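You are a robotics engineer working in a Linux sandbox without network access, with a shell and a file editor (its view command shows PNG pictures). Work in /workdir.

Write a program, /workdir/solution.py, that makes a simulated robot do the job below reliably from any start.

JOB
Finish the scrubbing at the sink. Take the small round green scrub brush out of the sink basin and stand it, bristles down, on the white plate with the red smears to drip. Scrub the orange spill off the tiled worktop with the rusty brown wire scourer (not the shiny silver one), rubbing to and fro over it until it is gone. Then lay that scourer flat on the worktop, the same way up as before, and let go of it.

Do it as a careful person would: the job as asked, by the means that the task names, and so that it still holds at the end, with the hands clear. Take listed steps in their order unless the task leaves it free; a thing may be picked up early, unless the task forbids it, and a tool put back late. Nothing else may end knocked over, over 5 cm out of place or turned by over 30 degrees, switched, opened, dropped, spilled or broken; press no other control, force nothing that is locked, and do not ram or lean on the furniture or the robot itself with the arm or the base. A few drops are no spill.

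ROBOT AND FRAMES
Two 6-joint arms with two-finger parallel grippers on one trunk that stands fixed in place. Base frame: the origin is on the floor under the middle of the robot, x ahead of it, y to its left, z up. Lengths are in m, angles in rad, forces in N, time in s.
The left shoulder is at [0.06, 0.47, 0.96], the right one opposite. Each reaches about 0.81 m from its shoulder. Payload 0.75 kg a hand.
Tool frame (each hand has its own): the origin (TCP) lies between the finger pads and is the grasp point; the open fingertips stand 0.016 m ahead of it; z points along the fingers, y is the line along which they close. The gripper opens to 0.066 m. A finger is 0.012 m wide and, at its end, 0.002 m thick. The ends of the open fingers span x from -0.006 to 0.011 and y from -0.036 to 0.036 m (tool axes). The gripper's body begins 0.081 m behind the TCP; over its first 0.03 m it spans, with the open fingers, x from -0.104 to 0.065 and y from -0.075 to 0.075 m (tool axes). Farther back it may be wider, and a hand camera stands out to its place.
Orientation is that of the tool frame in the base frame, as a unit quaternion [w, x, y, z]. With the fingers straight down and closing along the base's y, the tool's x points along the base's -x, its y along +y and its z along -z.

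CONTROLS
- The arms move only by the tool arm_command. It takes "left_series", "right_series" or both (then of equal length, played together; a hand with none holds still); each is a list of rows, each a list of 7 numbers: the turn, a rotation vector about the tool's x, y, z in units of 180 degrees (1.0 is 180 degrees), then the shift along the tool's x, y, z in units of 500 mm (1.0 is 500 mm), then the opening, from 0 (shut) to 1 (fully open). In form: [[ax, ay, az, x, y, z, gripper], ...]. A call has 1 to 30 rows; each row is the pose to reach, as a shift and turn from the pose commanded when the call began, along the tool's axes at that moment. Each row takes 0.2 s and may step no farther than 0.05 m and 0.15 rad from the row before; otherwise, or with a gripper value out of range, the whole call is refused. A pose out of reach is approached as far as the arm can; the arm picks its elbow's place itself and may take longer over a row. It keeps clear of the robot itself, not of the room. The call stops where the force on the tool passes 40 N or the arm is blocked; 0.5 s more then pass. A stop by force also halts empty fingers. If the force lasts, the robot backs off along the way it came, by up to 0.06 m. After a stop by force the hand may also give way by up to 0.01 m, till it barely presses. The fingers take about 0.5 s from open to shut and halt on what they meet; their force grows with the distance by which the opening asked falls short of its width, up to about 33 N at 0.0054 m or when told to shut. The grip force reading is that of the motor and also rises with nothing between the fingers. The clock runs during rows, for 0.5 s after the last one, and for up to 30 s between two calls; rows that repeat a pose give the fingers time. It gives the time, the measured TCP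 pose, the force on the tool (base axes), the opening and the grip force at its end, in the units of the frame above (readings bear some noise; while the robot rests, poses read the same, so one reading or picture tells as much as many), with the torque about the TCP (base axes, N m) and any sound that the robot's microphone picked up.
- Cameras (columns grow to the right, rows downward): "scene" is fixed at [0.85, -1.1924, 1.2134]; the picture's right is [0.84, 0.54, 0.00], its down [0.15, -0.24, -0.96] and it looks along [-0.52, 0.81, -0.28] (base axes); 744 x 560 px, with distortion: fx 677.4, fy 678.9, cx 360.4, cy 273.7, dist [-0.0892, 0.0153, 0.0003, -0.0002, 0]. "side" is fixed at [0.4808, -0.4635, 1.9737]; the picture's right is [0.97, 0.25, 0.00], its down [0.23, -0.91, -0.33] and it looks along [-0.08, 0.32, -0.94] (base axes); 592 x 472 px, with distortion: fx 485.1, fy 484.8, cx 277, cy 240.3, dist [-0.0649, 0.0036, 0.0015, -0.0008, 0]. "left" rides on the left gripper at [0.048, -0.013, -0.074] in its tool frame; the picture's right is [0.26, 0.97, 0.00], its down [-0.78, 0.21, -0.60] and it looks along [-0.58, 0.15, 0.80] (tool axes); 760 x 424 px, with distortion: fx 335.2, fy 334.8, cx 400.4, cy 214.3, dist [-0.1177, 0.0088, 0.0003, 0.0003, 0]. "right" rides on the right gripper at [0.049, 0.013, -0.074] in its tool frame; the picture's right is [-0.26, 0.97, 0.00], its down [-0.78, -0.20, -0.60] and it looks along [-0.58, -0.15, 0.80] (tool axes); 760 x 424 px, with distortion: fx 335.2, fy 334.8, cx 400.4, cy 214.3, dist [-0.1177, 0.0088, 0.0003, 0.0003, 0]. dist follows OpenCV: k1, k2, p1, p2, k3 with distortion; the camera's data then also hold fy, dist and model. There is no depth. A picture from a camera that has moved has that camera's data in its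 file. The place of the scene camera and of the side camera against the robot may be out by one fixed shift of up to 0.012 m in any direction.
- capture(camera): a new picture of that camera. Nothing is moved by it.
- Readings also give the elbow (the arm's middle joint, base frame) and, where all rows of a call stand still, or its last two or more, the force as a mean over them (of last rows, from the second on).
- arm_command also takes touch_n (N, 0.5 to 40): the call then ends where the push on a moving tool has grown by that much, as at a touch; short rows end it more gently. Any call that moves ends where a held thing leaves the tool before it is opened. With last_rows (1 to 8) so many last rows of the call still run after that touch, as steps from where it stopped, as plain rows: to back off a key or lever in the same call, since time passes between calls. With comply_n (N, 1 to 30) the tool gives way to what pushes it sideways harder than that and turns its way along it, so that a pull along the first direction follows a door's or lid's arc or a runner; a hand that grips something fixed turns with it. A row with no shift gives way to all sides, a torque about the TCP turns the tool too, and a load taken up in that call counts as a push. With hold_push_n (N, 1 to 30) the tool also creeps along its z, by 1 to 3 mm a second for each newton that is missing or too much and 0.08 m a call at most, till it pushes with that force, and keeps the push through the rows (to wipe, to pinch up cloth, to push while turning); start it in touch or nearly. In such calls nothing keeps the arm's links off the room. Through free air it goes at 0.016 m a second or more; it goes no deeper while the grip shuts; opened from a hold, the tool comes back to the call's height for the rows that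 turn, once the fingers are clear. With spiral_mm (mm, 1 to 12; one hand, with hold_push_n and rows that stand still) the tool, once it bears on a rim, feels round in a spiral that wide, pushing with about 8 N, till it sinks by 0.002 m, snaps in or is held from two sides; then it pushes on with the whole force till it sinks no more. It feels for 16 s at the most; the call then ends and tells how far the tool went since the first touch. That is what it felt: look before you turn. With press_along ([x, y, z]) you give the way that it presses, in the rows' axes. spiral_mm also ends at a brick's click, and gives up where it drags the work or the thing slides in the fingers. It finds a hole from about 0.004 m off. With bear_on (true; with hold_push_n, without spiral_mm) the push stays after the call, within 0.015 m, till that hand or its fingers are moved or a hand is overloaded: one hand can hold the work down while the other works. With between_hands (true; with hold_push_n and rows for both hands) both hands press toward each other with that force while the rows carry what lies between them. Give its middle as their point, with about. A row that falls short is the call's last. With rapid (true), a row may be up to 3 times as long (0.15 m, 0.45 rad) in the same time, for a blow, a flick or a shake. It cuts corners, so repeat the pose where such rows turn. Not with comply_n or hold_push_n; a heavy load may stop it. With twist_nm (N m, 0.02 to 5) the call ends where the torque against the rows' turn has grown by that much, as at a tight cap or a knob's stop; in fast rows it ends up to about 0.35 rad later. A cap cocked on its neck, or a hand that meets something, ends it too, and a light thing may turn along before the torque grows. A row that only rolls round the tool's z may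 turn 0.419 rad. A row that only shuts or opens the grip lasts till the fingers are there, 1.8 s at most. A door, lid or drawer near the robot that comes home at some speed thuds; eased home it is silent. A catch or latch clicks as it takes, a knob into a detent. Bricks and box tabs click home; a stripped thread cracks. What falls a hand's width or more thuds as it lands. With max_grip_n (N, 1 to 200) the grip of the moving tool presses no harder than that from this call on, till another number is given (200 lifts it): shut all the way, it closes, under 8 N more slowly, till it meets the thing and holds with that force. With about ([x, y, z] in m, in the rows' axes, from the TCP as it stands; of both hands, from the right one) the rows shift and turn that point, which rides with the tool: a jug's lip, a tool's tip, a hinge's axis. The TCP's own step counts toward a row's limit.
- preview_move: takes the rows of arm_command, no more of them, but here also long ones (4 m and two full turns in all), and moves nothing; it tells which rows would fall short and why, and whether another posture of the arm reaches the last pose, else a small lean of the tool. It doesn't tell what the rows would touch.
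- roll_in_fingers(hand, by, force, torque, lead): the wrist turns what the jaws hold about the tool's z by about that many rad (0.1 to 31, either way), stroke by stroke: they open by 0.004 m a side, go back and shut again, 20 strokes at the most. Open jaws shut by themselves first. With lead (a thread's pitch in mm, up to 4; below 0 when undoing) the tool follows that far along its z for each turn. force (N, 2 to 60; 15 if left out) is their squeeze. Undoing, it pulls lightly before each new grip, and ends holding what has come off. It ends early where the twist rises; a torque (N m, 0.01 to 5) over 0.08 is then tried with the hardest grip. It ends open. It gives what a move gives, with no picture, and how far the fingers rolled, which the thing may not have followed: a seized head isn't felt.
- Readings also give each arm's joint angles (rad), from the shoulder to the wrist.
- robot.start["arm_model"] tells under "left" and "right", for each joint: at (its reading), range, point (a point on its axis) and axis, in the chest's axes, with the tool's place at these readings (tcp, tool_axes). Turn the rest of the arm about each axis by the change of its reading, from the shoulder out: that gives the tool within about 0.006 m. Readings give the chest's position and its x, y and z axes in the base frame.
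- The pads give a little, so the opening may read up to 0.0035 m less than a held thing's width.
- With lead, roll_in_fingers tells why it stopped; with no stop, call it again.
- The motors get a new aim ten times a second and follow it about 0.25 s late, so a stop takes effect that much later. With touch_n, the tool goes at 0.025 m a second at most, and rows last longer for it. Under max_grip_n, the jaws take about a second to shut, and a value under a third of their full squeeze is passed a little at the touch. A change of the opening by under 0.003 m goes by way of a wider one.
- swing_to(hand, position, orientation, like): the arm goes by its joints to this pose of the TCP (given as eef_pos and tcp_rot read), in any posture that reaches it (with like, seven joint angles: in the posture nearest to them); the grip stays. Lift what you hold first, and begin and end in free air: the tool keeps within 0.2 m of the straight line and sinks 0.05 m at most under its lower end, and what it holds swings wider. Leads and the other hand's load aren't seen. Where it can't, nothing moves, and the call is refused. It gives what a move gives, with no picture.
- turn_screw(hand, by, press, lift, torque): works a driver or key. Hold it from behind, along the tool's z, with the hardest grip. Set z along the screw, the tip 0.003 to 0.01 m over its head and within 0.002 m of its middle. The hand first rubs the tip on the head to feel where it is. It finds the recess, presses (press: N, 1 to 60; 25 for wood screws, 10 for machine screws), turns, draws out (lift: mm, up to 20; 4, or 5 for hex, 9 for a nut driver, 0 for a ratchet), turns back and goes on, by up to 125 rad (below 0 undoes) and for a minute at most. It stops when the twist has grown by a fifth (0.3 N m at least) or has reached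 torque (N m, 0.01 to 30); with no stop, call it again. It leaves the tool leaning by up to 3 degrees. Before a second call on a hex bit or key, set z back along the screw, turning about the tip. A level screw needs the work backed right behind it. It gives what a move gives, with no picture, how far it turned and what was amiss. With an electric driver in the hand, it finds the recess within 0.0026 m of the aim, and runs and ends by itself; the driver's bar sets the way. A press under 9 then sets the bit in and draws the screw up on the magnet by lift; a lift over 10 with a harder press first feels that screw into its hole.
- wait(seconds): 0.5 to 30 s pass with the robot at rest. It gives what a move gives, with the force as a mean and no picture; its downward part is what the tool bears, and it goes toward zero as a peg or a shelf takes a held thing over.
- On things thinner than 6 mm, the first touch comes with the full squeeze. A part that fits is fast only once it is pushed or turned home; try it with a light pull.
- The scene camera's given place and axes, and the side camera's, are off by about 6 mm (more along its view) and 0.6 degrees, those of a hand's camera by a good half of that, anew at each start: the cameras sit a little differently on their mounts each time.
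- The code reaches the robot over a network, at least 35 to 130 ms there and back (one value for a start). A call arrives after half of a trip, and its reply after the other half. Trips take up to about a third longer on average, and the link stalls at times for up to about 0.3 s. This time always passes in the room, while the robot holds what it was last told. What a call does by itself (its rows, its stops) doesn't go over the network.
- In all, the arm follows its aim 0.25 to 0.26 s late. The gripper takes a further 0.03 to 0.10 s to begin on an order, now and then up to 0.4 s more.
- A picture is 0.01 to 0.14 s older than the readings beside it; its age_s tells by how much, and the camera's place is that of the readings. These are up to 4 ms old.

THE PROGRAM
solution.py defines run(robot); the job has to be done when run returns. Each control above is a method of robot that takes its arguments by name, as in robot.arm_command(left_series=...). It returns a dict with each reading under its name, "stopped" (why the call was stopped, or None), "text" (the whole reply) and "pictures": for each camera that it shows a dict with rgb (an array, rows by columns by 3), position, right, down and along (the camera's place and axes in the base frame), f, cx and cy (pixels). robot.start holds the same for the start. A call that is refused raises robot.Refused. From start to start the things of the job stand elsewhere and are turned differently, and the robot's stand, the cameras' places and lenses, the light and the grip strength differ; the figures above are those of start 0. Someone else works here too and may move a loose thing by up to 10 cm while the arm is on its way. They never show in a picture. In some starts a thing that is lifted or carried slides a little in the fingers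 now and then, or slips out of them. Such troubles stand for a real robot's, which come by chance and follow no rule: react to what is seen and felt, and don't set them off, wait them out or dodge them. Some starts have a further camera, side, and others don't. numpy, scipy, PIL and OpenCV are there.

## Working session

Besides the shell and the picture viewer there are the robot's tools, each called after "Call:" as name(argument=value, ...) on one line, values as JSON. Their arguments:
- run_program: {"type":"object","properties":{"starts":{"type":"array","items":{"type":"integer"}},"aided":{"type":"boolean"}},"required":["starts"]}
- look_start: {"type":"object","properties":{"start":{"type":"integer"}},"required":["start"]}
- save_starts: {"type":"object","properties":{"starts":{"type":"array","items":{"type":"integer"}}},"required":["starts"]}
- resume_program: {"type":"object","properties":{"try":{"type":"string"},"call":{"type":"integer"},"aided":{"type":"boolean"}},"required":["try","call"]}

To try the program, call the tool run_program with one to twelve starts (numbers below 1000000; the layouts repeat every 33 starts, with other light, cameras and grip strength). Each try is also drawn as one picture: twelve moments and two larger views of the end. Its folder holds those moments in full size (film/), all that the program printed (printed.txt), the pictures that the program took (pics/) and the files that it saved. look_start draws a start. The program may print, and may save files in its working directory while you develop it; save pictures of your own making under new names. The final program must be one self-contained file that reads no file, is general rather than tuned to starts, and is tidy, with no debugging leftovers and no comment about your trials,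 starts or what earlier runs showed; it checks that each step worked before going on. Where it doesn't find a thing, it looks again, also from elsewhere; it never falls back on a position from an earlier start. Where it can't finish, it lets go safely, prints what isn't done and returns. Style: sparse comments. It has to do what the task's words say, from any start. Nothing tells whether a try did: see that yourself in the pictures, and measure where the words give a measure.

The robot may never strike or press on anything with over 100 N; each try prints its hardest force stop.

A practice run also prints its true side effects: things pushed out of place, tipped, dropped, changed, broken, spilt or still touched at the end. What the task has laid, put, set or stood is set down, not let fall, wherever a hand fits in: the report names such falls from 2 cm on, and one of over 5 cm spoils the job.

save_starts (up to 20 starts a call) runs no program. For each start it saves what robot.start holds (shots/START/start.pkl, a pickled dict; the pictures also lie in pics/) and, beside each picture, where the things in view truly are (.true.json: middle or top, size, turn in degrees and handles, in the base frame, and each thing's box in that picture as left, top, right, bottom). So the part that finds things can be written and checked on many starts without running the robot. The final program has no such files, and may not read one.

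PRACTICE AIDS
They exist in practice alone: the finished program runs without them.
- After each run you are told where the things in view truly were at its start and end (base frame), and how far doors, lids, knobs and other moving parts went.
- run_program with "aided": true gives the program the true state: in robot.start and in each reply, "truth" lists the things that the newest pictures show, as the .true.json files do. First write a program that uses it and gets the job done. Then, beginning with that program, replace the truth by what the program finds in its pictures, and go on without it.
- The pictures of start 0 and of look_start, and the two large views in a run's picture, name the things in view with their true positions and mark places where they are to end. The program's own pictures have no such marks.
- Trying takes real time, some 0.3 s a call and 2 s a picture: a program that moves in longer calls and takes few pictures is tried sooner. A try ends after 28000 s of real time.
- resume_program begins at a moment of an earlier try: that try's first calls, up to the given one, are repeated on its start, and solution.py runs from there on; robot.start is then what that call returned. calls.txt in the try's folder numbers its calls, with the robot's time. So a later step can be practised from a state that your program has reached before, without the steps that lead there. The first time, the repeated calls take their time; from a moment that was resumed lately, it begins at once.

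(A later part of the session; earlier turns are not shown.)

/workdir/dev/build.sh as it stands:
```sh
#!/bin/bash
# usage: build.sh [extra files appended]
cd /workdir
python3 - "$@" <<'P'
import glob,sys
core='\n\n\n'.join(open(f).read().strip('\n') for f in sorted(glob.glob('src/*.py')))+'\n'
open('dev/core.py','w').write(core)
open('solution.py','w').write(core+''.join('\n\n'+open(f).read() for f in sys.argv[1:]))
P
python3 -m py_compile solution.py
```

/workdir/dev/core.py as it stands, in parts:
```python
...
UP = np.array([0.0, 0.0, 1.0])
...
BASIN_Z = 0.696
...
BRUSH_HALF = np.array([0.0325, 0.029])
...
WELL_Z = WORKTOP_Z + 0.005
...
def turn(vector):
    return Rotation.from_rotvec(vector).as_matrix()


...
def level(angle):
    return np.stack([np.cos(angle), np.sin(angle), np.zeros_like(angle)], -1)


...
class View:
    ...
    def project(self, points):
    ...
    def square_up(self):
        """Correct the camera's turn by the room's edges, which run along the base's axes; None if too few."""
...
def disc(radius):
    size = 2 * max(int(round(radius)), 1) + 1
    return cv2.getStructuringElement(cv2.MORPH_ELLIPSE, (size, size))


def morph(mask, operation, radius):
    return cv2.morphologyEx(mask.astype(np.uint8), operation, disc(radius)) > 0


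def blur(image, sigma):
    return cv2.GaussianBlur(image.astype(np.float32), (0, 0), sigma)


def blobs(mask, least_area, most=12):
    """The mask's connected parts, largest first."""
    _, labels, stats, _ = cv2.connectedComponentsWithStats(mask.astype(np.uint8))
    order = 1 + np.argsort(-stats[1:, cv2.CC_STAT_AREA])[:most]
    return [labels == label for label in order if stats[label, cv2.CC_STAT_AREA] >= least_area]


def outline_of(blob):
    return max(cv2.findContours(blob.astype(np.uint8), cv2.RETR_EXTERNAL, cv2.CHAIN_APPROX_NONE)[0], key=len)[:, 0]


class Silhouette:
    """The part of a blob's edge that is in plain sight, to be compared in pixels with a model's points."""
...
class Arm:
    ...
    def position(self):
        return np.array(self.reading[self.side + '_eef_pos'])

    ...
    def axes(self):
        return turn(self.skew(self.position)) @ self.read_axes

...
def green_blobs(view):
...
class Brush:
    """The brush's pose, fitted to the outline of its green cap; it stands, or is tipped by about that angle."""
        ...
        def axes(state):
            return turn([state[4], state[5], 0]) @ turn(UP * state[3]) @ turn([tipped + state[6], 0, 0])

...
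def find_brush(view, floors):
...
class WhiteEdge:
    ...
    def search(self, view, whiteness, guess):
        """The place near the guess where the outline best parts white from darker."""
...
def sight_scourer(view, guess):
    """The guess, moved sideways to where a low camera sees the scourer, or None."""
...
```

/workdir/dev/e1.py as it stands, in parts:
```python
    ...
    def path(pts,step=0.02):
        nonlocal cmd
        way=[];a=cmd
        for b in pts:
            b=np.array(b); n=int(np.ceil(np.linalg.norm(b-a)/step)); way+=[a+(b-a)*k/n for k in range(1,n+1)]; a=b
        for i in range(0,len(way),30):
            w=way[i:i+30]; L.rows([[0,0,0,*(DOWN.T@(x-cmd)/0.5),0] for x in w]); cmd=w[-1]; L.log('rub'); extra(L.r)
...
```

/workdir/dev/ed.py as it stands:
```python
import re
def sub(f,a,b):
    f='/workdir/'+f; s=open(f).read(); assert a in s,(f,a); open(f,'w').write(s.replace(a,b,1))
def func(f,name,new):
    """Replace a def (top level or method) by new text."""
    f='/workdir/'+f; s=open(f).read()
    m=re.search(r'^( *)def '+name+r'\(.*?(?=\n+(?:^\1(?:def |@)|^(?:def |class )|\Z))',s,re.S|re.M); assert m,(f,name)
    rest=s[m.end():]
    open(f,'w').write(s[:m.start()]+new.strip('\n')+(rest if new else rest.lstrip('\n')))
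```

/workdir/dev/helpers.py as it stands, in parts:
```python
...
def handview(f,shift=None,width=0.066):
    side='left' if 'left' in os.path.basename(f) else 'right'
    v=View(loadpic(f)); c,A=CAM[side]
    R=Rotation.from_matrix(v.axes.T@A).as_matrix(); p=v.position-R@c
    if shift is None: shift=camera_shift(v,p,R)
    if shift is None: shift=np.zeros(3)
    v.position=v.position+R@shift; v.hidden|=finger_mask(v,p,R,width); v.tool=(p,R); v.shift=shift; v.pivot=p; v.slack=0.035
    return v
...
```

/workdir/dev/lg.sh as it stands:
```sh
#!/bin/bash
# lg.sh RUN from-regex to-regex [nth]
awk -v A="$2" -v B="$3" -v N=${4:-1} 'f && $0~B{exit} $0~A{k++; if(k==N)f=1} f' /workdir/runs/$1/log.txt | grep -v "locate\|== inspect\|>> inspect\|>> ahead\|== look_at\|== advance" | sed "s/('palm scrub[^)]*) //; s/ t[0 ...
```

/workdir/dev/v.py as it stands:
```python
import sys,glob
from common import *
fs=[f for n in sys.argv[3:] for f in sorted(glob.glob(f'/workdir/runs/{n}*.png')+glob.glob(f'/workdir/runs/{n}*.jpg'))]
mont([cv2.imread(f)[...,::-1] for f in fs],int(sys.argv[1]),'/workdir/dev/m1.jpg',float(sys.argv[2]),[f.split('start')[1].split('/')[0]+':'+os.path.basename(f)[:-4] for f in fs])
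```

View /workdir/dev/m1.jpg

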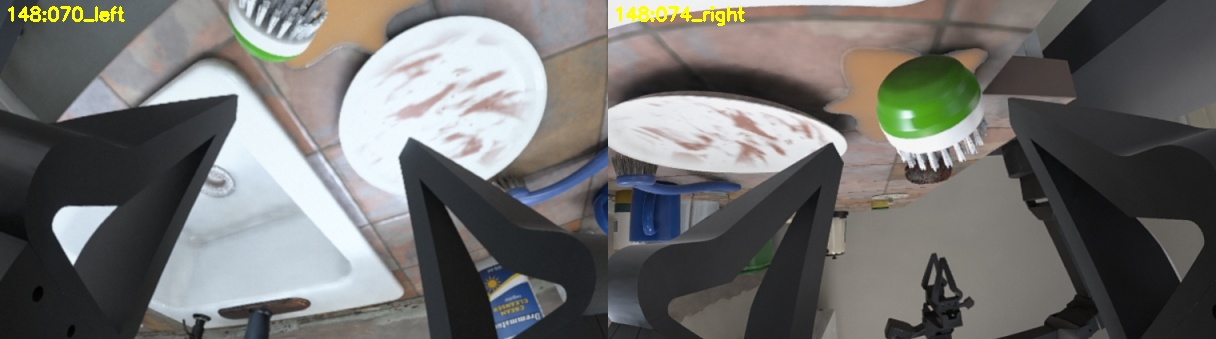

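```bash
cd /workdir/dev; cat helpers.py; cat > q.py <<'E'
from core import *
import helpers
v=helpers.handview('/workdir/runs/072_start148/pics/074_right.png')
v=v[0] if isinstance(v,tuple) else v
for b in green_blobs(v):
    s=Silhouette(v,b)
    d=(WELL_Z+0.036-v.position[2])/min(s.ray[2],-0.01)
    print(b.sum(), v.position, s.ray, d, d*np.sin(s.half_angle)/BRUSH_HALF.mean(), s.seen.mean())
    d=BRUSH_HALF.mean()/np.sin(s.half_angle); print(v.position+d*s.ray)
    for t in (0,1.85,2.8):
        f=Brush(s,v.position+d*s.ray,WELL_Z,t); print(t,f.middle.round(4),f.axis.round(2),f.misfit)
E
python3 q.py
```

```text
from common import *
from core import *
CAM={'left':(np.array([0.0485,-0.0127,-0.0741]),np.array([[0.257,0.966,0],[-0.775,0.206,-0.597],[-0.577,0.154,0.802]])),
     'right':(np.array([0.0485,0.0127,-0.0741]),np.array([[-0.257,0.966,0],[-0.775,-0.206,-0.597],[-0.577,-0.154,0.802]]))}
def handview(f,shift=None,width=0.066):
    side='left' if 'left' in os.path.basename(f) else 'right'
    v=View(loadpic(f)); c,A=CAM[side]
    R=Rotation.from_matrix(v.axes.T@A).as_matrix(); p=v.position-R@c
    if shift is None: shift=camera_shift(v,p,R)
    if shift is None: shift=np.zeros(3)
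    v.position=v.position+R@shift; v.hidden|=finger_mask(v,p,R,width); v.tool=(p,R); v.shift=shift; v.pivot=p; v.slack=0.035
    return v
STARTS=sorted(int(x) for x in os.listdir('/workdir/shots'))
8573 [ 0.43618014 -0.06652709  0.99763487] [-0.23479132  0.87060412 -0.43234419] 0.12405595181881991 0.766707288604448 1.0
[0.39819007 0.07433974 0.92768005]
0 [0.399  0.0759 0.9202] [-0.03  0.    1.  ] 1.1348090891668712
1.85 [0.3954 0.0808 0.9349] [ 0.36 -0.64 -0.68] 1.167723951829343
2.8 [0.3951 0.086  0.9272] [ 0.08  0.25 -0.96] 1.7334520418464
645 [ 0.43618014 -0.06652709  0.99763487] [0.36909761 0.92698356 0.0668464 ] 5.363487031483671 9.391628096629384 0.0
[0.64696896 0.46286614 1.03581034]
0 [0.647  0.4629 0.936 ] [0. 0. 1.] 9.585732959219735e-06
1.85 [0.637  0.4571 0.936 ] [ 0.83  0.48 -0.28] 2.1849391309343546e-07
2.8 [0.647  0.4588 0.936 ] [ 0.    0.33 -0.94] 1.1612393748533138e-06
```

```bash
cd /workdir/dev; cat > q.py <<'E'
from core import *
import helpers
v=helpers.handview('/workdir/runs/072_start148/pics/074_right.png')
b=green_blobs(v)[0]
s=Silhouette(v,b)
im=v.rgb.copy()
im=cv2.resize(im,None,fx=3,fy=3,interpolation=cv2.INTER_CUBIC)
for x,y in outline_of(b): cv2.circle(im,(int(x*3+1),int(y*3+1)),1,(255,0,0),-1)
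d=BRUSH_HALF.mean()/np.sin(s.half_angle)
f=Brush(s,v.position+d*s.ray,WELL_Z,1.85)
p=v.project(f.CAP@f.axes.T+f.middle)
for x,y in p: cv2.circle(im,(int(x*3+1),int(y*3+1)),1,(0,0,255),-1)
cv2.imwrite('m1.jpg',im[120:750,850:1600,::-1])
print(v.rgb[66:90:2,400], v.rgb[66:90:2,420])
E
python3 q.py
```

```text
[[47 45 44]
 [52 53 46]
 [41 47 30]
 [40 49 28]
 [41 49 28]
 [44 53 30]
 [42 53 27]
 [42 54 27]
 [42 56 27]
 [40 56 25]
 [41 57 25]
 [43 60 27]] [[24 25 24]
 [73 76 72]
 [52 58 42]
 [44 53 31]
 [40 50 27]
 [38 50 25]
 [39 52 25]
 [38 52 23]
 [38 53 23]
 [37 53 21]
 [36 53 21]
 [38 56 21]]
```

View /workdir/dev/m1.jpg

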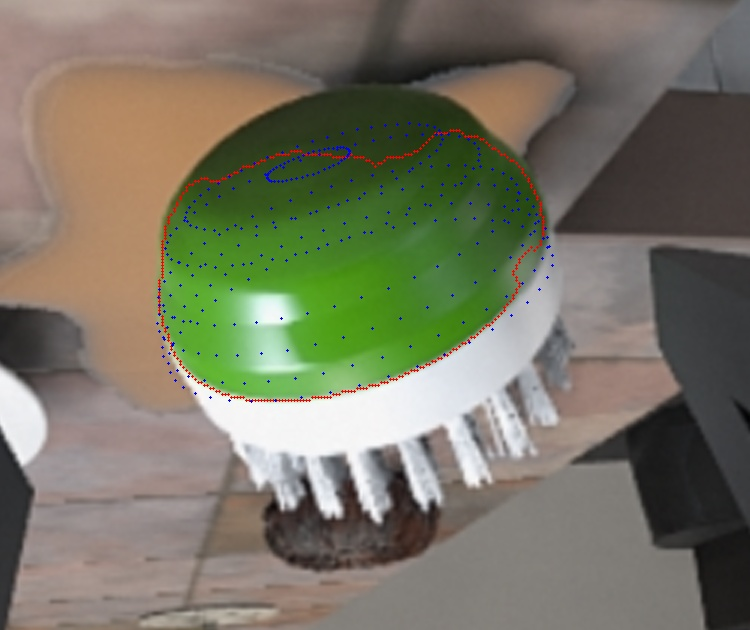

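```bash
cd /workdir/dev; cat pn.py; nproc; cat > gb.py <<'E'
import sys,glob,re,subprocess,os,pickle
from multiprocessing import Pool
import core
from core import *
import helpers
old=core.green_blobs
def new(view):
    red, green, blue = np.moveaxis(blur(view.rgb, 0.8), -1, 0)
    excess = green - np.maximum(red, blue)
    nearby = cv2.dilate(excess, disc(4))
    found = []
    for core in blobs(morph((excess > 0.15 * green + 1) & (green > 1.5 * blue + 4), cv2.MORPH_OPEN, 1), 40):
        least = 0.4 * np.minimum(np.median(excess[core]), nearby)
        found += blobs(morph(core, cv2.MORPH_DILATE, 3) & (excess > least), 30, most=1)
    return found
def cases():
    out=[]
    for d in sorted(glob.glob('/workdir/runs/0[4-7]*')):
        if not os.path.exists(d+'/log.txt'): continue
        L=open(d+'/log.txt').read().split('\n'); last=None; ns=[]
        if not any('>> survey' in l for l in L[:3]): continue
        for l in L:
            m=re.match(r'#(\d+) pic (left|right)(.*)',l)
            if m: last=(m[1],m[3])
            if '== find_brush' in l and last:
                ns.append(last); last=None
        ns=ns[:22]
        if not ns: continue
        try: fs=subprocess.check_output(['python3','pn.py',os.path.basename(d)]+[n for n,_ in ns],stderr=subprocess.DEVNULL).decode().split()
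        except Exception: continue
        if len(fs)==len(ns): out+=[(f,t) for f,(n,t) in zip(fs,ns)]
    return out
def one(c):
    f,t=c
    try: v=helpers.handview(f)
    except Exception as e: return None
    r=[]
    for g in (old,new):
        core.green_blobs=g
        b=core.find_brush(v,(BASIN_Z,WELL_Z))
        r.append(None if b is None else (b.middle,b.axis,b.misfit,b.upright))
    return f,t,r
if __name__=='__main__':
    C=cases(); pickle.dump(C,open('brushcases.pkl','wb'))
    tip=[c for c in C if re.search(r"palm scrub', \[[^]]*\], [-0-9.]+, \d\d+\)",c[1])]
    C=tip+[c for c in C if c not in tip][::3]
    print(len(C),len(tip))
    with Pool(4) as p: R=[r for r in p.map(one,C) if r]
    pickle.dump(R,open('gb.pkl','wb'))
    d=[];mo=[];mn=[]
    for f,t,(a,b) in R:
        if a is None and b is None: continue
        if a is None or b is None or a[3]!=b[3] or np.linalg.norm(a[0]-b[0])>0.004:
            print(f[14:],t[:60],*[None if x is None else (x[0].round(3).tolist(),round(x[1][2],2),round(x[2],2)) for x in (a,b)])
        else: d.append(a[0]-b[0]); mo.append(a[2]); mn.append(b[2])
    print(np.mean(d,0),np.std(d,0),np.mean(mo),np.mean(mn))
E
OMP_NUM_THREADS=1 timeout 560 python3 gb.py
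```

```text
"""picture files of log call numbers: pn.py RUN n..."""
import sys,glob,os,re
d='/workdir/runs/'+sys.argv[1]
pics=sorted([f for f in glob.glob(d+'/pics/*.png') if not os.path.basename(f).startswith('000')],key=lambda f:int(os.path.basename(f).split('_')[0]))
ns=[l.split()[0][1:] for l in open(d+'/log.txt') if re.match(r'#\d+ pic',l)]
print(*[pics[ns.index(n)][14:-4] for n in sys.argv[2:]])
2
161 24
nan nan nan nan
numpy/_core/fromnumeric.py:3860: RuntimeWarning: Mean of empty slice.
  return _methods._mean(a, axis=axis, dtype=dtype,
numpy/_core/_methods.py:144: RuntimeWarning: invalid value encountered in scalar divide
  ret = ret.dtype.type(ret / rcount)
numpy/_core/_methods.py:222: RuntimeWarning: Degrees of freedom <= 0 for slice
  ret = _var(a, axis=axis, dtype=dtype, out=out, ddof=ddof,
numpy/_core/_methods.py:180: RuntimeWarning: invalid value encountered in divide
  arrmean = um.true_divide(arrmean, div, out=arrmean,
numpy/_core/_methods.py:214: RuntimeWarning: invalid value encountered in scalar divide
  ret = ret.dtype.type(ret / rcount)
```

```bash
cd /workdir/dev; sed -i "s|try: v=helpers.handview(f)|f='/workdir/runs/'+f+'.png'\n    try: v=helpers.handview(f)|; s/Pool(4)/Pool(2)/" gb.py; OMP_NUM_THREADS=1 timeout 560 python3 gb.py
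```

```text
161 24
072_start148/pics/074_right.png  ('palm scrub', [0.394, 0.082, 0.93], 25.0, 116) ('worn rust None ([0.395, 0.081, 0.93], np.float64(-0.5), np.float64(0.53))
072_start148/pics/085_right.png  ('palm scrub', [0.394, 0.082, 0.93], 25.0, 116) ('worn rust None ([0.395, 0.08, 0.93], np.float64(-0.52), np.float64(0.56))
072_start148/pics/096_right.png  ('palm scrub', [0.394, 0.082, 0.93], 25.0, 116) ('worn rust None ([0.395, 0.08, 0.93], np.float64(-0.51), np.float64(0.6))
072_start148/pics/107_right.png  ('palm scrub', [0.394, 0.082, 0.93], 25.0, 116) ('worn rust None ([0.395, 0.081, 0.929], np.float64(-0.5), np.float64(0.57))
072_start148/pics/117_right.png  ('palm scrub', [0.394, 0.082, 0.93], 25.0, 116) ('worn rust None ([0.394, 0.08, 0.93], np.float64(-0.51), np.float64(0.56))
072_start148/pics/127_right.png  ('palm scrub', [0.394, 0.082, 0.93], 25.0, 116) ('worn rust None ([0.398, 0.081, 0.932], np.float64(-0.52), np.float64(0.57))
072_start148/pics/136_right.png  ('palm scrub', [0.394, 0.082, 0.93], 25.0, 116) ('worn rust None ([0.396, 0.082, 0.931], np.float64(-0.51), np.float64(0.52))
[ 4.15444618e-04  1.56956996e-06 -4.79248845e-04] [0.00038384 0.00036975 0.00042193] 0.23715872237134517 0.23906774247818335
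```

```bash
cd /workdir; cp -r src old/src9; cd dev; cat > p.py <<'E'
from ed import *
func('src/30_brush.py','green_blobs','''
def green_blobs(view):
    red, green, blue = np.moveaxis(blur(view.rgb, 0.8), -1, 0)
    excess = green - np.maximum(red, blue)
    nearby = cv2.dilate(excess, disc(4))
    found = []
    for core in blobs(morph((excess > 0.15 * green + 1) & (green > 1.5 * blue + 4), cv2.MORPH_OPEN, 1), 40):
        least = 0.4 * np.minimum(np.median(excess[core]), nearby)
        found += blobs(morph(core, cv2.MORPH_DILATE, 3) & (excess > least), 30, most=1)
    return found
''')
E
python3 p.py; ./lg.sh 072_start141 ">> set_stop" ">> scrub" ; ./lg.sh 072_start141 ">> lay" ">> seek"
```

```text
>> set_stop 1.063 | left S[.338 .173 .921]) f[.3386 .174] A.03589
#109 r n21 [.291 .0859 .9712] y61 t55 lag [-2.1 -3.9 3.1] Fz 2.5 | right S[.338 .173 .921])
 == sight_scourer [.3093 .1926]
>> lower_tips [.2826 .1446] .016
#111 r n2 [.2784 .1313 .9602] y61 t55 lag [1.0 -3.9 3.6] Fz 1.2 w .022 .1 {'then': .33} 
#112 r n1 [.2787 .1354 .9508] y61 t54 lag [2.4 -3.8 2.9] Fz 4.0 w .022 .0 
#113 r n2 [.2796 .1386 .9378] y61 t55 lag [3.3 -.6 9.1] Fz 5.5 w .022 .1 
#114 r n1 [.2795 .1393 .9318] y61 t55 lag [3.2 .1 9.4] Fz 4.2 w .022 .1 
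>> feed 1.063 | left S[.338 .173 .921]) f[.3385 .1735] A.03666
#116 r n4 [.2839 .1555 .9271] y61 t55 lag [-2.1 -1.2 4.7] Fz 2.3 w .022 .0 | left S[.34 .176 .921]) f[.3407 .1776] A.03203
#118 r n5 [.2904 .1745 .9307] y62 t55 lag [-5.4 .4 4.3] Fz 2.2 w .022 .1 | left S[.348 .189 .921]) f[.3493 .1924] A.01522
#120 r n4 [.297 .1888 .93] y62 t55 lag [-6.6 .5 2.5] Fz 1.0 w .0217 .1 | left S[.355 .199 .921]) f[.3576 .2046] A.003088
#122 r n2 [.2987 .1961 .9327] y62 t55 lag [-8.1 2.2 3.4] Fz .7 w .0217 .1 | left S[.358 .203 .922]) f[.3609 .2087] A-.002268
 == feed -.002268
#124 l n1 [.3604 .2098 .926] y61 t-18 lag [3.0 .5 3.2] Fz -.3 w .0365 11.5 {'then': .52} 
#125 r n3 [.2939 .1729 .9251] y61 t54 lag [-.7 .8 -4.2] Fz -4.6 w .022 .0 
#126 r n4 [.2811 .1461 .9679] y61 t54 lag [1.1 .2 -1.4] Fz -5.9 {'then': 1.0} 
#127 l n3 [.357 .2093 .9249] y61 t-1 lag [-.4 -.0 2.1] Fz -3.2 w .0365 10.5 

>> lay
#155 l n18 [.3432 .1861 .9262] y60 t-0 lag [-1.6 -.5 1.8] Fz -3.1 w .0365 11.3 
#156 l n1 [.3437 .1862 .9257] y61 t-0 lag [-1.1 -.4 1.3] Fz -2.3 {'then': 1.0} 
#157 l n5 [.3469 .184 .9287] y61 t-26 lag [2.1 -2.6 4.3] Fz -.7 
#158 r n11 [.2797 .1564 .9881] y61 t54 lag [.1 -3.2 2.5] Fz .4 
#159 r n1 [.2815 .1574 .9892] y61 t55 lag [1.9 -2.2 3.6] Fz 1.3 w .022 .0 {'then': .33} 
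>> lower_tips [.3091 .2126 .973] .026
#160 r n2 [.3019 .2015 .9728] y61 t55 lag [-2.0 -1.8 6.2] Fz .7 w .0217 .3 {'then': .33} 
#161 r n1 [.3032 .2042 .9715] y61 t55 lag [-2.6 -.9 16.2] Fz 5.7 w .0217 .0 
#162 r n1 [.3037 .2055 .9702] y61 t55 lag [-2.8 1.4 24.8] Fz 10.6 w .0217 .0 
#163 r n1 [.3039 .2062 .9695] y61 t56 lag [-2.7 4.3 32.8] Fz 16.5 w .022 .1 
#164 r n3 [.3029 .2083 .9687] y61 t58 lag [-3.7 6.4 59.9] Fz 27.6 w .0213 .1 
#165 r n3 [.3025 .2093 .9679] y61 t59 lag [-4.1 7.4 86.2] Fz -2.5 w .022 .1 stopped in row 3 (right hand): the force on
#166 r n3 [.3011 .2117 .9677] y61 t61 lag [-1.4 2.4 26.1] Fz 11.7 w .0205 .2 
#167 l n7 [.3676 .2281 .9955] y59 t-25 lag [-1.7 .7 -1.2] Fz -8.8 
#168 l n1 [.3737 .2398 1.0224] y59 t-25 lag [-2.0 1.0 -1.3] Fz -8.8 
#169 r n5 [.295 .1923 .9945] y61 t59 lag [2.2 .5 2.9] Fz -4.2 w .0213 .1 
#170 r n3 [.2648 .1382 1.0257] y61 t59 lag [1.2 -1.2 4.1] Fz -1.1 {'then': 1.0} 
>> is_between_fingers | left S[.368 .231 1.005]) f[.374 .2344 1.0243]
 == is_between_fingers True
#172 l n4 [.347 .1883 .9312] y61 t-25 lag [2.2 1.7 6.8] Fz 5.9 
#173 r n3 [.2776 .1641 .9994] y61 t55 lag [-2.1 .2 13.8] Fz 5.2 
#174 r n1 [.2779 .1642 .9976] y61 t55 lag [-1.8 .3 12.0] Fz 2.5 w .0217 .0 {'then': .33} 
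>> lower_tips [.3092 .2169 .973] .022
#175 r n2 [.3004 .2051 .9755] y61 t55 lag [-3.6 -2.5 12.9] Fz 1.4 w .0217 .1 {'then': .33} 
#176 r n2 [.3024 .2108 .9659] y61 t55 lag [-5.1 .7 21.3] Fz 5.5 w .0217 .1 
#177 r n1 [.3022 .2109 .9656] y61 t55 lag [-6.9 4.1 29.3] Fz 15.4 w .0217 .1 
#178 r n1 [.302 .2105 .9653] y61 t56 lag [-8.8 7.0 37.1] Fz 13.3 w .0217 .0 
#179 r n3 [.3013 .2121 .9643] y61 t57 lag [-9.5 8.6 63.8] Fz 28.0 w .0213 .0 
#180 r n3 [.3008 .2124 .9638] y61 t58 lag [-10.0 8.9 90.0] Fz -1.0 w .0217 .0 stopped in row 3 (right hand): the force 
#181 r n3 [.3 .2146 .963] y61 t60 lag [-.8 2.2 25.4] Fz 11.8 w .0213 .0 
#182 l n7 [.3691 .231 .9952] y59 t-24 lag [-1.7 .2 -1.4] Fz -8.3 
#183 l n1 [.3752 .2426 1.0222] y59 t-24 lag [-2.0 .4 -1.4] Fz -6.8 
#184 r n5 [.2923 .1952 .989] y61 t58 lag [1.2 .3 1.4] Fz -3.1 w .0217 .1 
#185 r n3 [.2636 .1414 1.0211] y61 t58 lag [1.7 -1.1 3.5] Fz -.8 {'then': 1.0} 
>> is_between_fingers | left S[.373 .179 .921]) fNone
 == is_between_fingers False
 == let_go [.3448 .1866]
```

```bash
cd /workdir; grep -B9 -A3 "force on" runs/072_start159/log.txt | cut -c1-150 | grep "^#"; echo; grep -B9 -A4 "force on" runs/072_start158/log.txt | cut -c1-170
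```

```text
#93 pic left ('palm scrub', [0.581, 0.227, 0.936], -23.0, 0) ('worn rusty', [0.329, 0.352, 0.92], 84.0, 0)
#94 l n3 t143.3 [0.3183, 0.391, 0.962] <y104 t0 l-0> lag [1.2, -1.5, 5.1] F [13.5, -5.5, 3.1] w 0.0661 0.1  
#95 l n3 t144.5 [0.3187, 0.3935, 0.9314] <y104 t-0 l-0> lag [1.7, -1.0, 5.6] F [1.1, -1.4, 8.1] w 0.0661 0.0  
#96 l n2 t145.6 [0.3192, 0.3939, 0.9254] <y104 t-0 l-0> lag [2.2, -0.6, 5.8] F [0.8, -0.5, 7.0] w 0.0661 0.0  
#97 l n1 t146.4 [0.3192, 0.394, 0.9217] <y104 t-0 l-0> lag [2.2, -0.5, 6.1] F [0.6, -0.3, 8.0] w 0.0661 0.1  
#98 l n1 t147.2 [0.3188, 0.3941, 0.9198] <y104 t-0 l-0> lag [1.8, -0.4, 8.2] F [2.2, 0.2, 20.9] w 0.0661 0.1  
#99 l n1 t148.0 [0.3191, 0.3942, 0.9196] <y104 t-0 l-0> lag [2.1, -0.3, 12.0] F [1.4, 0.9, 36.2] w 0.0661 0.1  
#100 l n1 t149.0 [0.3187, 0.3941, 0.9201] <y104 t-0 l-0> lag [1.7, -0.4, 16.5] F [-2.5, 2.1, 2.3] w 0.0661 0.1  stopped in row 1 (left hand): the forc
#101 l n1 t150.1 [0.3177, 0.3942, 0.9208] <y104 t-0 l0> lag [-0.6, 1.2, -0.8] F [-8.9, 3.6, -2.7] w 0.0661 0.1  
#102 l n1 t151.1 [0.3179, 0.3941, 0.9209] <y104 t-0 l-0> lag [-0.4, 1.1, -0.7] F [-6.0, 2.9, -3.3] w 0.0499 0.1 {'then': 0.75} 
#103 l n17 t155.1 [0.3876, 0.1982, 0.9215] <y104 t0 l-0> lag [0.2, 3.0, -0.1] F [-12.7, 11.1, -1.8] w 0.0493 0.3  

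   == find_brush Brush{middle=[0.5504, -0.1759, 0.7196] yaw=3.336 axes=<y-169 t180 l-0> axis=[-0.0019, -0.0012, 1.0] upright=True floor=0.696 misfit=0.2337 share=1}
#21 r n2 t32.6 [0.5468, -0.187, 0.755] <y26 t15 l15> lag [-3.3, 1.4, 3.8] F [-15.9, -8.1, 5.0] w 0.0659 0.0  
#22 r n1 t33.5 [0.5489, -0.1864, 0.753] <y26 t15 l15> lag [-2.1, 2.3, 3.1] F [-18.0, -9.4, 4.6] w 0.0659 0.0  
#23 r n1 t34.3 [0.5477, -0.1865, 0.7526] <y25 t15 l15> lag [-2.1, 3.0, 2.0] F [-8.4, -4.3, 0.0] w 0.0659 0.1  
#24 pic right ('palm scrub', [0.553, -0.177, 0.723], 10.0, 0) ('worn rusty', [0.294, 0.34, 0.92], 63.0, 0)
   == find_brush Brush{middle=[0.5507, -0.1761, 0.7196] yaw=0.2291 axes=<y13 t-180 l-0> axis=[-0.0036, -0.0001, 1.0] upright=True floor=0.696 misfit=0.279 share=1}
#25 r n3 t35.7 [0.5529, -0.1763, 0.7191] <y25 t15 l15> lag [-2.5, 0.1, 6.6] F [-21.3, -11.8, 13.8] w 0.0659 0.1  
#26 r n1 t36.6 [0.5565, -0.1743, 0.719] <y25 t15 l15> lag [0.7, -0.8, 11.0] F [-26.1, -15.1, 18.2] w 0.0659 0.1  
#27 r n1 t37.4 [0.5567, -0.1739, 0.7189] <y25 t15 l15> lag [4.1, -1.3, 15.4] F [-16.9, -13.4, 21.3] w 0.0659 0.0  
#28 r n1 t38.3 [0.5574, -0.1712, 0.7187] <y26 t16 l15> lag [4.8, 1.4, 15.2] F [2.5, 4.3, -0.1] w 0.0634 4.4 {'then': 0.0} stopped in row 1 (right hand): the force on the 
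   == pick <y15 t15 l15>
>> carry right [0.4245, 0.0319, 0.915] <y15 t15 l15>
#29 r n30 t45.1 [0.4207, 0.0195, 0.986] <y15 t15 l14> lag [1.0, -3.8, 1.0] F [-18.2, -25.5, -8.7] w 0.0554 32.7  
#30 r n1 t45.9 [0.4291, 0.0312, 0.985] <y15 t15 l14> lag [1.6, -2.9, 0.0] F [-18.8, -24.9, -8.7] w 0.0554 32.9  
```

```bash
cd /workdir/dev; python3 v.py 1 1 $(python3 pn.py 072_start141 110); python3 - <<'E'
import glob,re,numpy as np
out=[]
for f in sorted(glob.glob('/workdir/runs/0[5-7]*/log.txt')):
    L=open(f).read().split('\n'); g=None
    for l in L:
        if '== find_scourer [' in l: g=np.array(eval(l.split('find_scourer')[1]))
        if re.match(r'#\d+ pic',l): n=l.split()[0]
        if '>> set_stop' in l:
            try: yaw=float(l.split()[-1])
            except: pass
        if '== sight_scourer' in l:
            s=eval(l.split('sight_scourer')[1])
            if s is None: out.append((f[14:-8],n,None)); continue
            d=np.array(s)-g; out.append((f[14:-8],n,round(1000*(-np.sin(yaw)*d[0]+np.cos(yaw)*d[1]))))
v=np.array([o[2] for o in out if o[2] is not None]); print(len(out),np.percentile(v,[0,1,5,25,50,75,95,99,100])); print([o for o in out if o[2] is None or abs(o[2])>12])
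E
```

```text
135 [-27.   -25.66 -25.   -19.5    1.    12.    37.    38.    39.  ]
[('052_start120', '#97', 13), ('052_start131', '#110', 38), ('052_start132', '#100', -24), ('052_start132', '#174', -25), ('052_start133', '#126', -14), ('052_start134', '#99', -21), ('052_start136', '#117', -20), ('056_start120', '#103', 14), ('056_start132', '#101', -25), ('070_start120', '#47', 13), ('070_start120', '#479', 13), ('070_start130', '#142', 13), ('070_start130', '#568', 13), ('070_start131', '#46', 37), ('070_start131', '#107', 37), ('070_start131', '#203', 38), ('070_start131', '#263', 39), ('070_start131', '#319', 38), ('070_start131', '#396', 38), ('070_start132', '#48', -25), ('070_start132', '#114', -27), ('070_start132', '#180', -25), ('070_start132', '#255', -25), ('070_start132', '#353', -24), ('070_start132', '#419', -24), ('070_start132', '#495', -24), ('070_start132', '#558', -24), ('070_start134', '#51', -22), ('070_start134', '#106', -21), ('070_start134', '#171', -23), ('070_start134', '#241', -21), ('070_start134', '#313', -21), ('070_start134', '#392', -21), ('070_start134', '#463', -21), ('070_start134', '#535', -21), ('071_start109', '#32', -13), ('071_start109', '#83', -18), ('071_start109', '#148', -17), ('071_start109', '#203', -14), ('071_start109', '#272', -14), ('071_start109', '#326', -13), ('071_start114', '#362', -14), ('071_start130', '#251', 13), ('071_start130', '#321', 13), ('071_start130', '#380', 13), ('071_start131', '#46', 36), ('071_start131', '#104', 37), ('071_start131', '#184', 38), ('071_start131', '#243', 37), ('071_start131', '#302', 37), ('071_start131', '#374', 36), ('071_start132', '#48', -24), ('071_start132', '#107', -23), ('071_start132', '#189', -25), ('071_start132', '#245', -25), ('071_start132', '#323', -26), ('071_start132',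 '#377', -23), ('071_start133', '#35', -15), ('071_start133', '#88', -17), ('071_start133', '#151', -15), ('071_start133', '#207', -19), ('071_start133', '#274', -19), ('071_start133', '#329', -22), ('071_start134', '#53', -21), ('071_start134', '#109', -21), ('071_start134', '#172', -21), ('071_start134', '#230', -22), ('071_start134', '#305', -22), ('071_start134', '#368', -21), ('071_start136', '#31', -18), ('071_start136', '#84', -17), ('071_start136', '#149', -17), ('071_start136', '#203', -17), ('071_start136', '#268', -15), ('071_start136', '#321', -16), ('072_start141', '#110', 35), ('072_start143', '#106', 13), ('072_start143', '#185', 13), ('072_start144', '#105', 15), ('072_start147', '#148', -13), ('072_start169', '#113', -13)]
```

View /workdir/dev/m1.jpg

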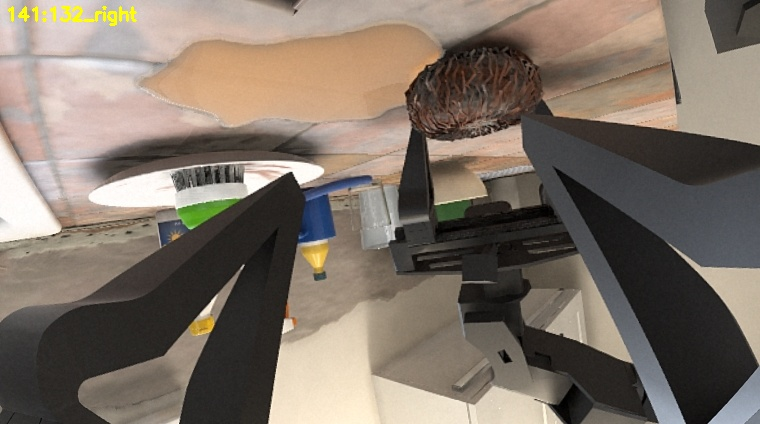

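```bash
cd /workdir; cat > solution.py <<'E'
def run(robot):
    for c in ('scene','left','right','side'):
        try: robot.capture(camera=c)
        except Exception as e: print(e)
E
```

```text
(no output)
```

Call:
resume_program(try="072_start141", call=162, aided=true)

```text
start 141: the program ran to its end; ended at 254 s after 4 calls; force stops 0; side effects: old scourer is still touched; picture: runs/073_start141/film.png
truly, at the start (base frame, m): palm scrub brush middle [0.501, -0.174, 0.723], turned 27.0 degrees; side plate middle [0.55, 0.12, 0.913], turned -90.0 degrees; worn rusty scourer middle [0.382, 0.295, 0.92], turned 27.0 degrees; dish brush middle [0.685, 0.275, 0.923], turned -86.0 degrees
truly, at the end (base frame, m): palm scrub brush middle [0.564, 0.105, 0.936], turned -31.0 degrees; side plate middle [0.571, 0.113, 0.913], turned -94.0 degrees; worn rusty scourer middle [0.342, 0.184, 0.921]; top drawer middle [0.552, 0.32, 0.767], slid to 0.0 (shut 0.0, open 0.64); dish brush middle [0.685, 0.275, 0.923], turned -86.0 degrees; cereal bowl middle [0.6, 0.5, 0.937], turned -90.0 degrees; steel scourer middle [0.78, 0.17, 0.92], turned -90.0 degrees
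truly, parts that move: top drawer slides from 0 (shut) to 640 (open) mm: 0 at the start, 0 to 0 on the way, 0 at the end; cream cleanser flip lid turns from 0 (shut) to 150 (open) degrees: -0 at the start, -0 to -0 on the way, -0 at the end; tap spout turns from 0 (shut) to 55 (open) degrees: 0 at the start, 0 to 0 on the way, 0 at the end; left sink cupboard door turns from 0 (shut) to 88 (open) degrees: 0 at the start, 0 to 0 on the way, 0 at the end; second drawer slides from 0 (shut) to 640 (open) mm: 0 at the start, 0 to 0 on the way, 0 at the end; spray bottle trigger turns from 0 (shut) to 20 (open) degrees: -0 at the start, -0 to -0 on the way, -0 at the end
```

```bash
cd /workdir; dev/build.sh dev/dbg.py; ls runs/073_start141/pics | tail; python3 - <<'E'
import cv2,glob,numpy as np
f=sorted(glob.glob('/workdir/runs/073_start141/pics/*.png'))
g=lambda k:[x for x in f if k in x][-1]
s=cv2.imread(g('scene')); s=cv2.resize(s[120:330,230:520],None,fx=4,fy=4,interpolation=cv2.INTER_CUBIC)
lr=np.vstack([cv2.imread(g('left')),cv2.imread(g('right'))]); lr=cv2.resize(lr,(753,840))
cv2.imwrite('/workdir/dev/m1.jpg',cv2.resize(np.hstack([s,lr]),None,fx=.8,fy=.8))
E
```

```text
194_scene.json
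194_scene.png
195_left.json
195_left.png
196_right.json
196_right.png
197_side.json
197_side.png
```

View /workdir/dev/m1.jpg

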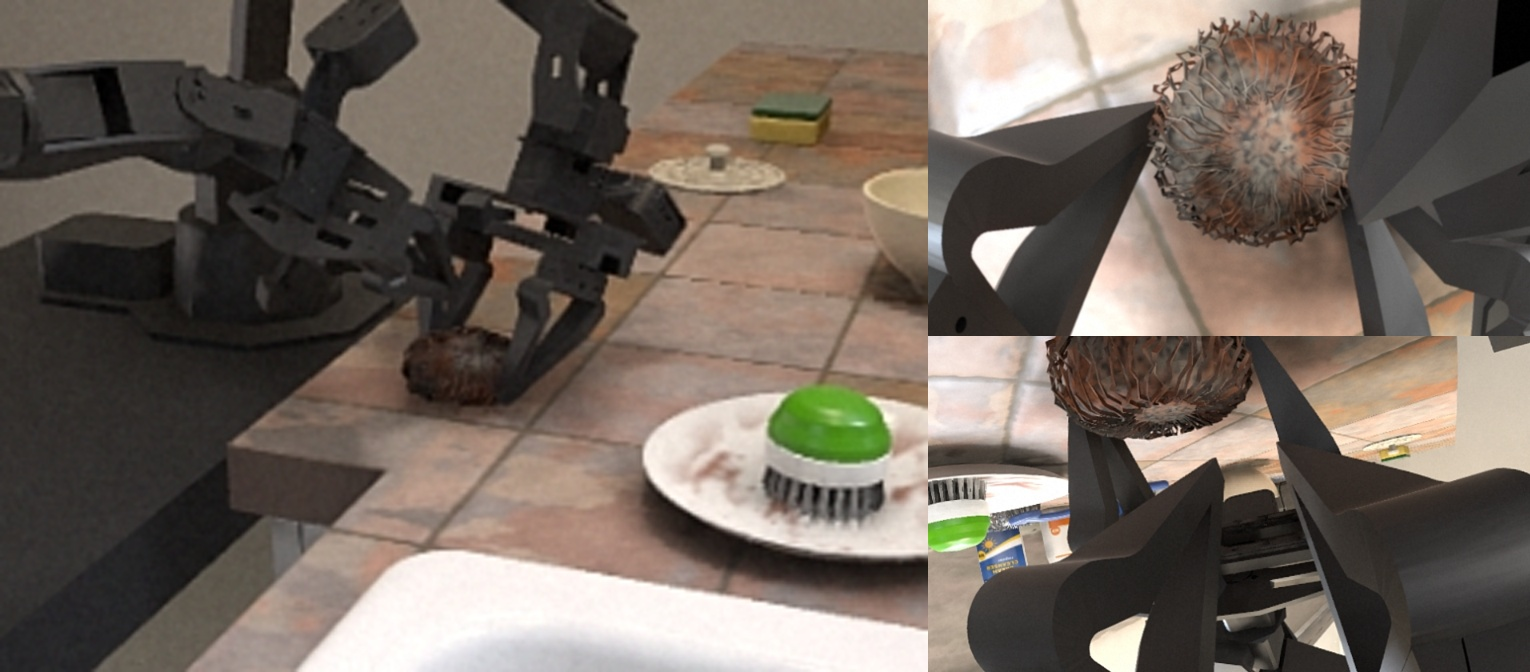

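```bash
cd /workdir/dev; cat > q.py <<'E'
import glob,re,subprocess,os
from core import *
import helpers
for f in sorted(glob.glob('/workdir/runs/07[12]*/log.txt')):
    L=open(f).read().split('\n'); g=None; k=0; row=[]
    for l in L:
        if '== find_scourer [' in l: g=np.array(eval(l.split('find_scourer')[1]))
        if re.match(r'#\d+ pic',l): n=l.split()[0][1:]
        if '>> set_stop' in l: yaw=float(l.split()[-1])
        if '== sight_scourer' in l and k<3:
            k+=1
            s=eval(l.split('sight_scourer')[1])
            p='/workdir/runs/'+subprocess.check_output(['python3','pn.py',f[14:-8],n]).decode().strip()+'.png'
            lat=lambda s: None if s is None else round(1000*(np.array(s)-g)@level(yaw+np.pi/2))
            v=helpers.handview(p); a=lat(sight_scourer(v,g)); v.slack=0.05; r=v.square_up(); b=lat(sight_scourer(v,g))
            row.append((lat(s),a,b,None if r is None else np.degrees(r@turn(UP*yaw)).round().astype(int).tolist()))
    print(f[14:-8],row)
E
python3 q.py
```

```text
071_start109 [(-13, -10, -9, [0, -2, 1]), (-18, -16, -14, [0, -1, 2]), (-17, -18, -15, [0, -1, 2])]
071_start114 [(-12, -7, -6, [2, 0, 0]), (-12, -6, -5, [2, 0, 0]), (-12, -6, -4, [2, 0, 0])]
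071_start125 [(1, -5, -1, [3, -2, 0]), (2, -4, -3, [2, -3, 0]), (-1, -7, -5, [2, -2, 0])]
071_start129 [(4, 2, -1, [0, 0, -1]), (4, 2, -1, [0, 0, -1]), (4, 2, 0, [0, 0, -1])]
071_start130 [(11, 8, 6, [-1, 0, -1]), (12, 9, 6, [-2, -1, -1]), (12, 9, 6, [-2, -1, -1])]
071_start131 [(36, 31, 24, [-1, 0, -3]), (37, 32, 26, [-1, 0, -3]), (38, 33, 27, [-1, 0, -3])]
071_start132 [(-24, -17, -13, [2, 0, 2]), (-23, -17, -12, [2, 0, 2]), (-25, -19, -15, [1, 0, 2])]
071_start133 [(-15, -16, -13, [-3, -2, 3]), (-17, -19, -15, [-3, -1, 3]), (-15, -18, -12, [-3, -1, 3])]
071_start134 [(-21, -18, -13, [-1, 1, 3]), (-21, -18, -14, [-1, 1, 3]), (-21, -18, -14, [-1, 1, 3])]
071_start136 [(-18, -10, -9, [6, -2, -4]), (-17, -9, -9, [6, -2, -3]), (-17, -9, -8, [6, -2, -4])]
072_start141 [(35, 30, 27, [4, 0, -4])]
072_start142 [(-10, -11, -8, [0, -1, 2])]
072_start143 [(13, 11, 8, [1, -1, -3]), (13, 11, 8, [1, -1, -3])]
072_start144 [(15, 12, 9, [-2, 0, 0])]
072_start145 [(12, -1, -1, [-3, 0, 1])]
072_start147 [(-13, -9, -8, [2, 0, 0])]
072_start148 []
072_start149 [(-5, -4, -5, [-2, -1, 1])]
072_start150 [(2, -2, -2, [1, -1, -1])]
072_start158 [(5, -2, -2, [2, -2, -1])]
072_start159 [(-6, 0, 2, [4, 0, -1])]
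072_start169 [(-13, -5, -5, [6, -1, -4])]
```

```bash
cd /workdir/dev; cat > pm.py <<'E'
"""plate motion (by the brush on it) per phase"""
import glob,re,sys,numpy as np
for f in sorted(sum((glob.glob(f'/workdir/runs/{a}*/log.txt') for a in sys.argv[1:]),[])):
    L=open(f).read().split('\n'); on=False; ph=None; p0=None; out=[]; first=None
    for l in L:
        if l.startswith('>> review'): on=True
        m=re.match(r'>> (push_plate|rub|grip|lay)\b ?(0\.\d+)?',l)
        if m: ph=m[1][:4]+(m[2] or '')[1:]
        m=re.search(r"palm scrub', (\[[^]]*\]), ([-0-9.]+)",l)
        if on and m:
            p=np.r_[eval(m[1])[:2],float(m[2])]
            if first is None: first=p
            if p0 is not None and (np.abs(p-p0)[:2].max()>0.0012 or abs(p[2]-p0[2])>1): out.append(f'{ph}:{np.linalg.norm((p-p0)[:2])*1000:.0f}/{p[2]-p0[2]:.0f}')
            p0=p
    if first is not None: print(f[14:-8],f'total {np.linalg.norm((p0-first)[:2])*1000:.0f}/{p0[2]-first[2]:.0f}',*out, '| rubs',sum(l.startswith('>> rub') for l in L))
E
python3 pm.py 072 056 052; python3 - <<'E'
import glob,re,numpy as np
F=[];lag=[]
for f in sorted(glob.glob('/workdir/runs/07*/log.txt')):
    prev=None; inl=False; last=None
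    for l in open(f):
        if l.startswith('>>'): 
            inl='>> lower_tips' in l and not l.strip().endswith('0.016')
            land='>> land' in l or '>> put' in l
        m=re.match(r'#\d+ (\w) n(\d+) t\S+ (\[.*?\]).*lag (\[.*?\]) F (\[.*?\])',l)
        if m:
            p,lg,f_=map(eval,m.group(3,4,5))
            if land and prev and prev[0]==m[1] and prev[1][2]-p[2]>0.003: F.append(f_[2])
            if inl and prev and prev[0]!=m[1] : lag.append((prev[2][2],prev[3][2])); inl=False
            prev=(m[1],p,lg,f_)
print(np.percentile(F,[50,90,99,100])); print(np.percentile(lag,[5,50,90,97],axis=0))
E
```

```text
052_start120 total 28/-4 push:26/0 rub.034:3/-4 | rubs 2
052_start129 total 29/2 push:29/2 | rubs 1
052_start130 total 26/5 push:25/5 | rubs 1
052_start131 total 31/-6 push:28/0 rub.034:4/-6 | rubs 1
052_start132 total 32/4 push:30/7 rub.034:1/-3 | rubs 1
052_start133 total 26/-9 push:16/-2 push:3/0 push:4/0 rub.034:4/-7 | rubs 1
052_start134 total 23/6 push:23/6 | rubs 1
052_start136 total 29/-2 push:28/0 rub.034:1/-2 | rubs 1
056_start120 total 31/-2 push:29/3 rub.034:3/-5 | rubs 1
056_start129 total 35/-3 push:29/4 rub.034:6/-8 | rubs 2
056_start132 total 29/-6 push:25/0 rub.034:4/-6 | rubs 1
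056_start135 total 30/3 push:30/3 | rubs 1
056_start139 total 27/6 push:27/6 | rubs 1
056_start146 total 21/-4 push:21/-4 | rubs 1
072_start141 total 24/-4 push:24/-4 | rubs 1
072_start142 total 37/-5 push:23/0 push:9/0 rub.034:5/-5 | rubs 1
072_start143 total 29/3 push:29/3 | rubs 2
072_start144 total 33/-14 push:26/-5 rub.034:7/-9 | rubs 1
072_start145 total 35/-1 push:30/5 rub.034:5/-6 | rubs 1
072_start147 total 28/-6 push:26/-3 rub.034:4/-3 | rubs 1
072_start149 total 32/-9 push:24/1 rub.034:8/-10 | rubs 1
072_start150 total 23/7 push:23/7 | rubs 1
072_start158 total 49/-27 push:28/-1 rub.034:22/-26 | rubs 1
072_start159 total 37/-13 push:28/-1 rub.034:9/-12 | rubs 1
072_start169 total 22/-3 push:22/-3 | rubs 1
[ 4.85  6.8  10.89 16.5 ]
[[ 5.22   7.555]
 [20.75  10.7  ]
 [26.92  14.2  ]
 [34.921 16.049]]
```

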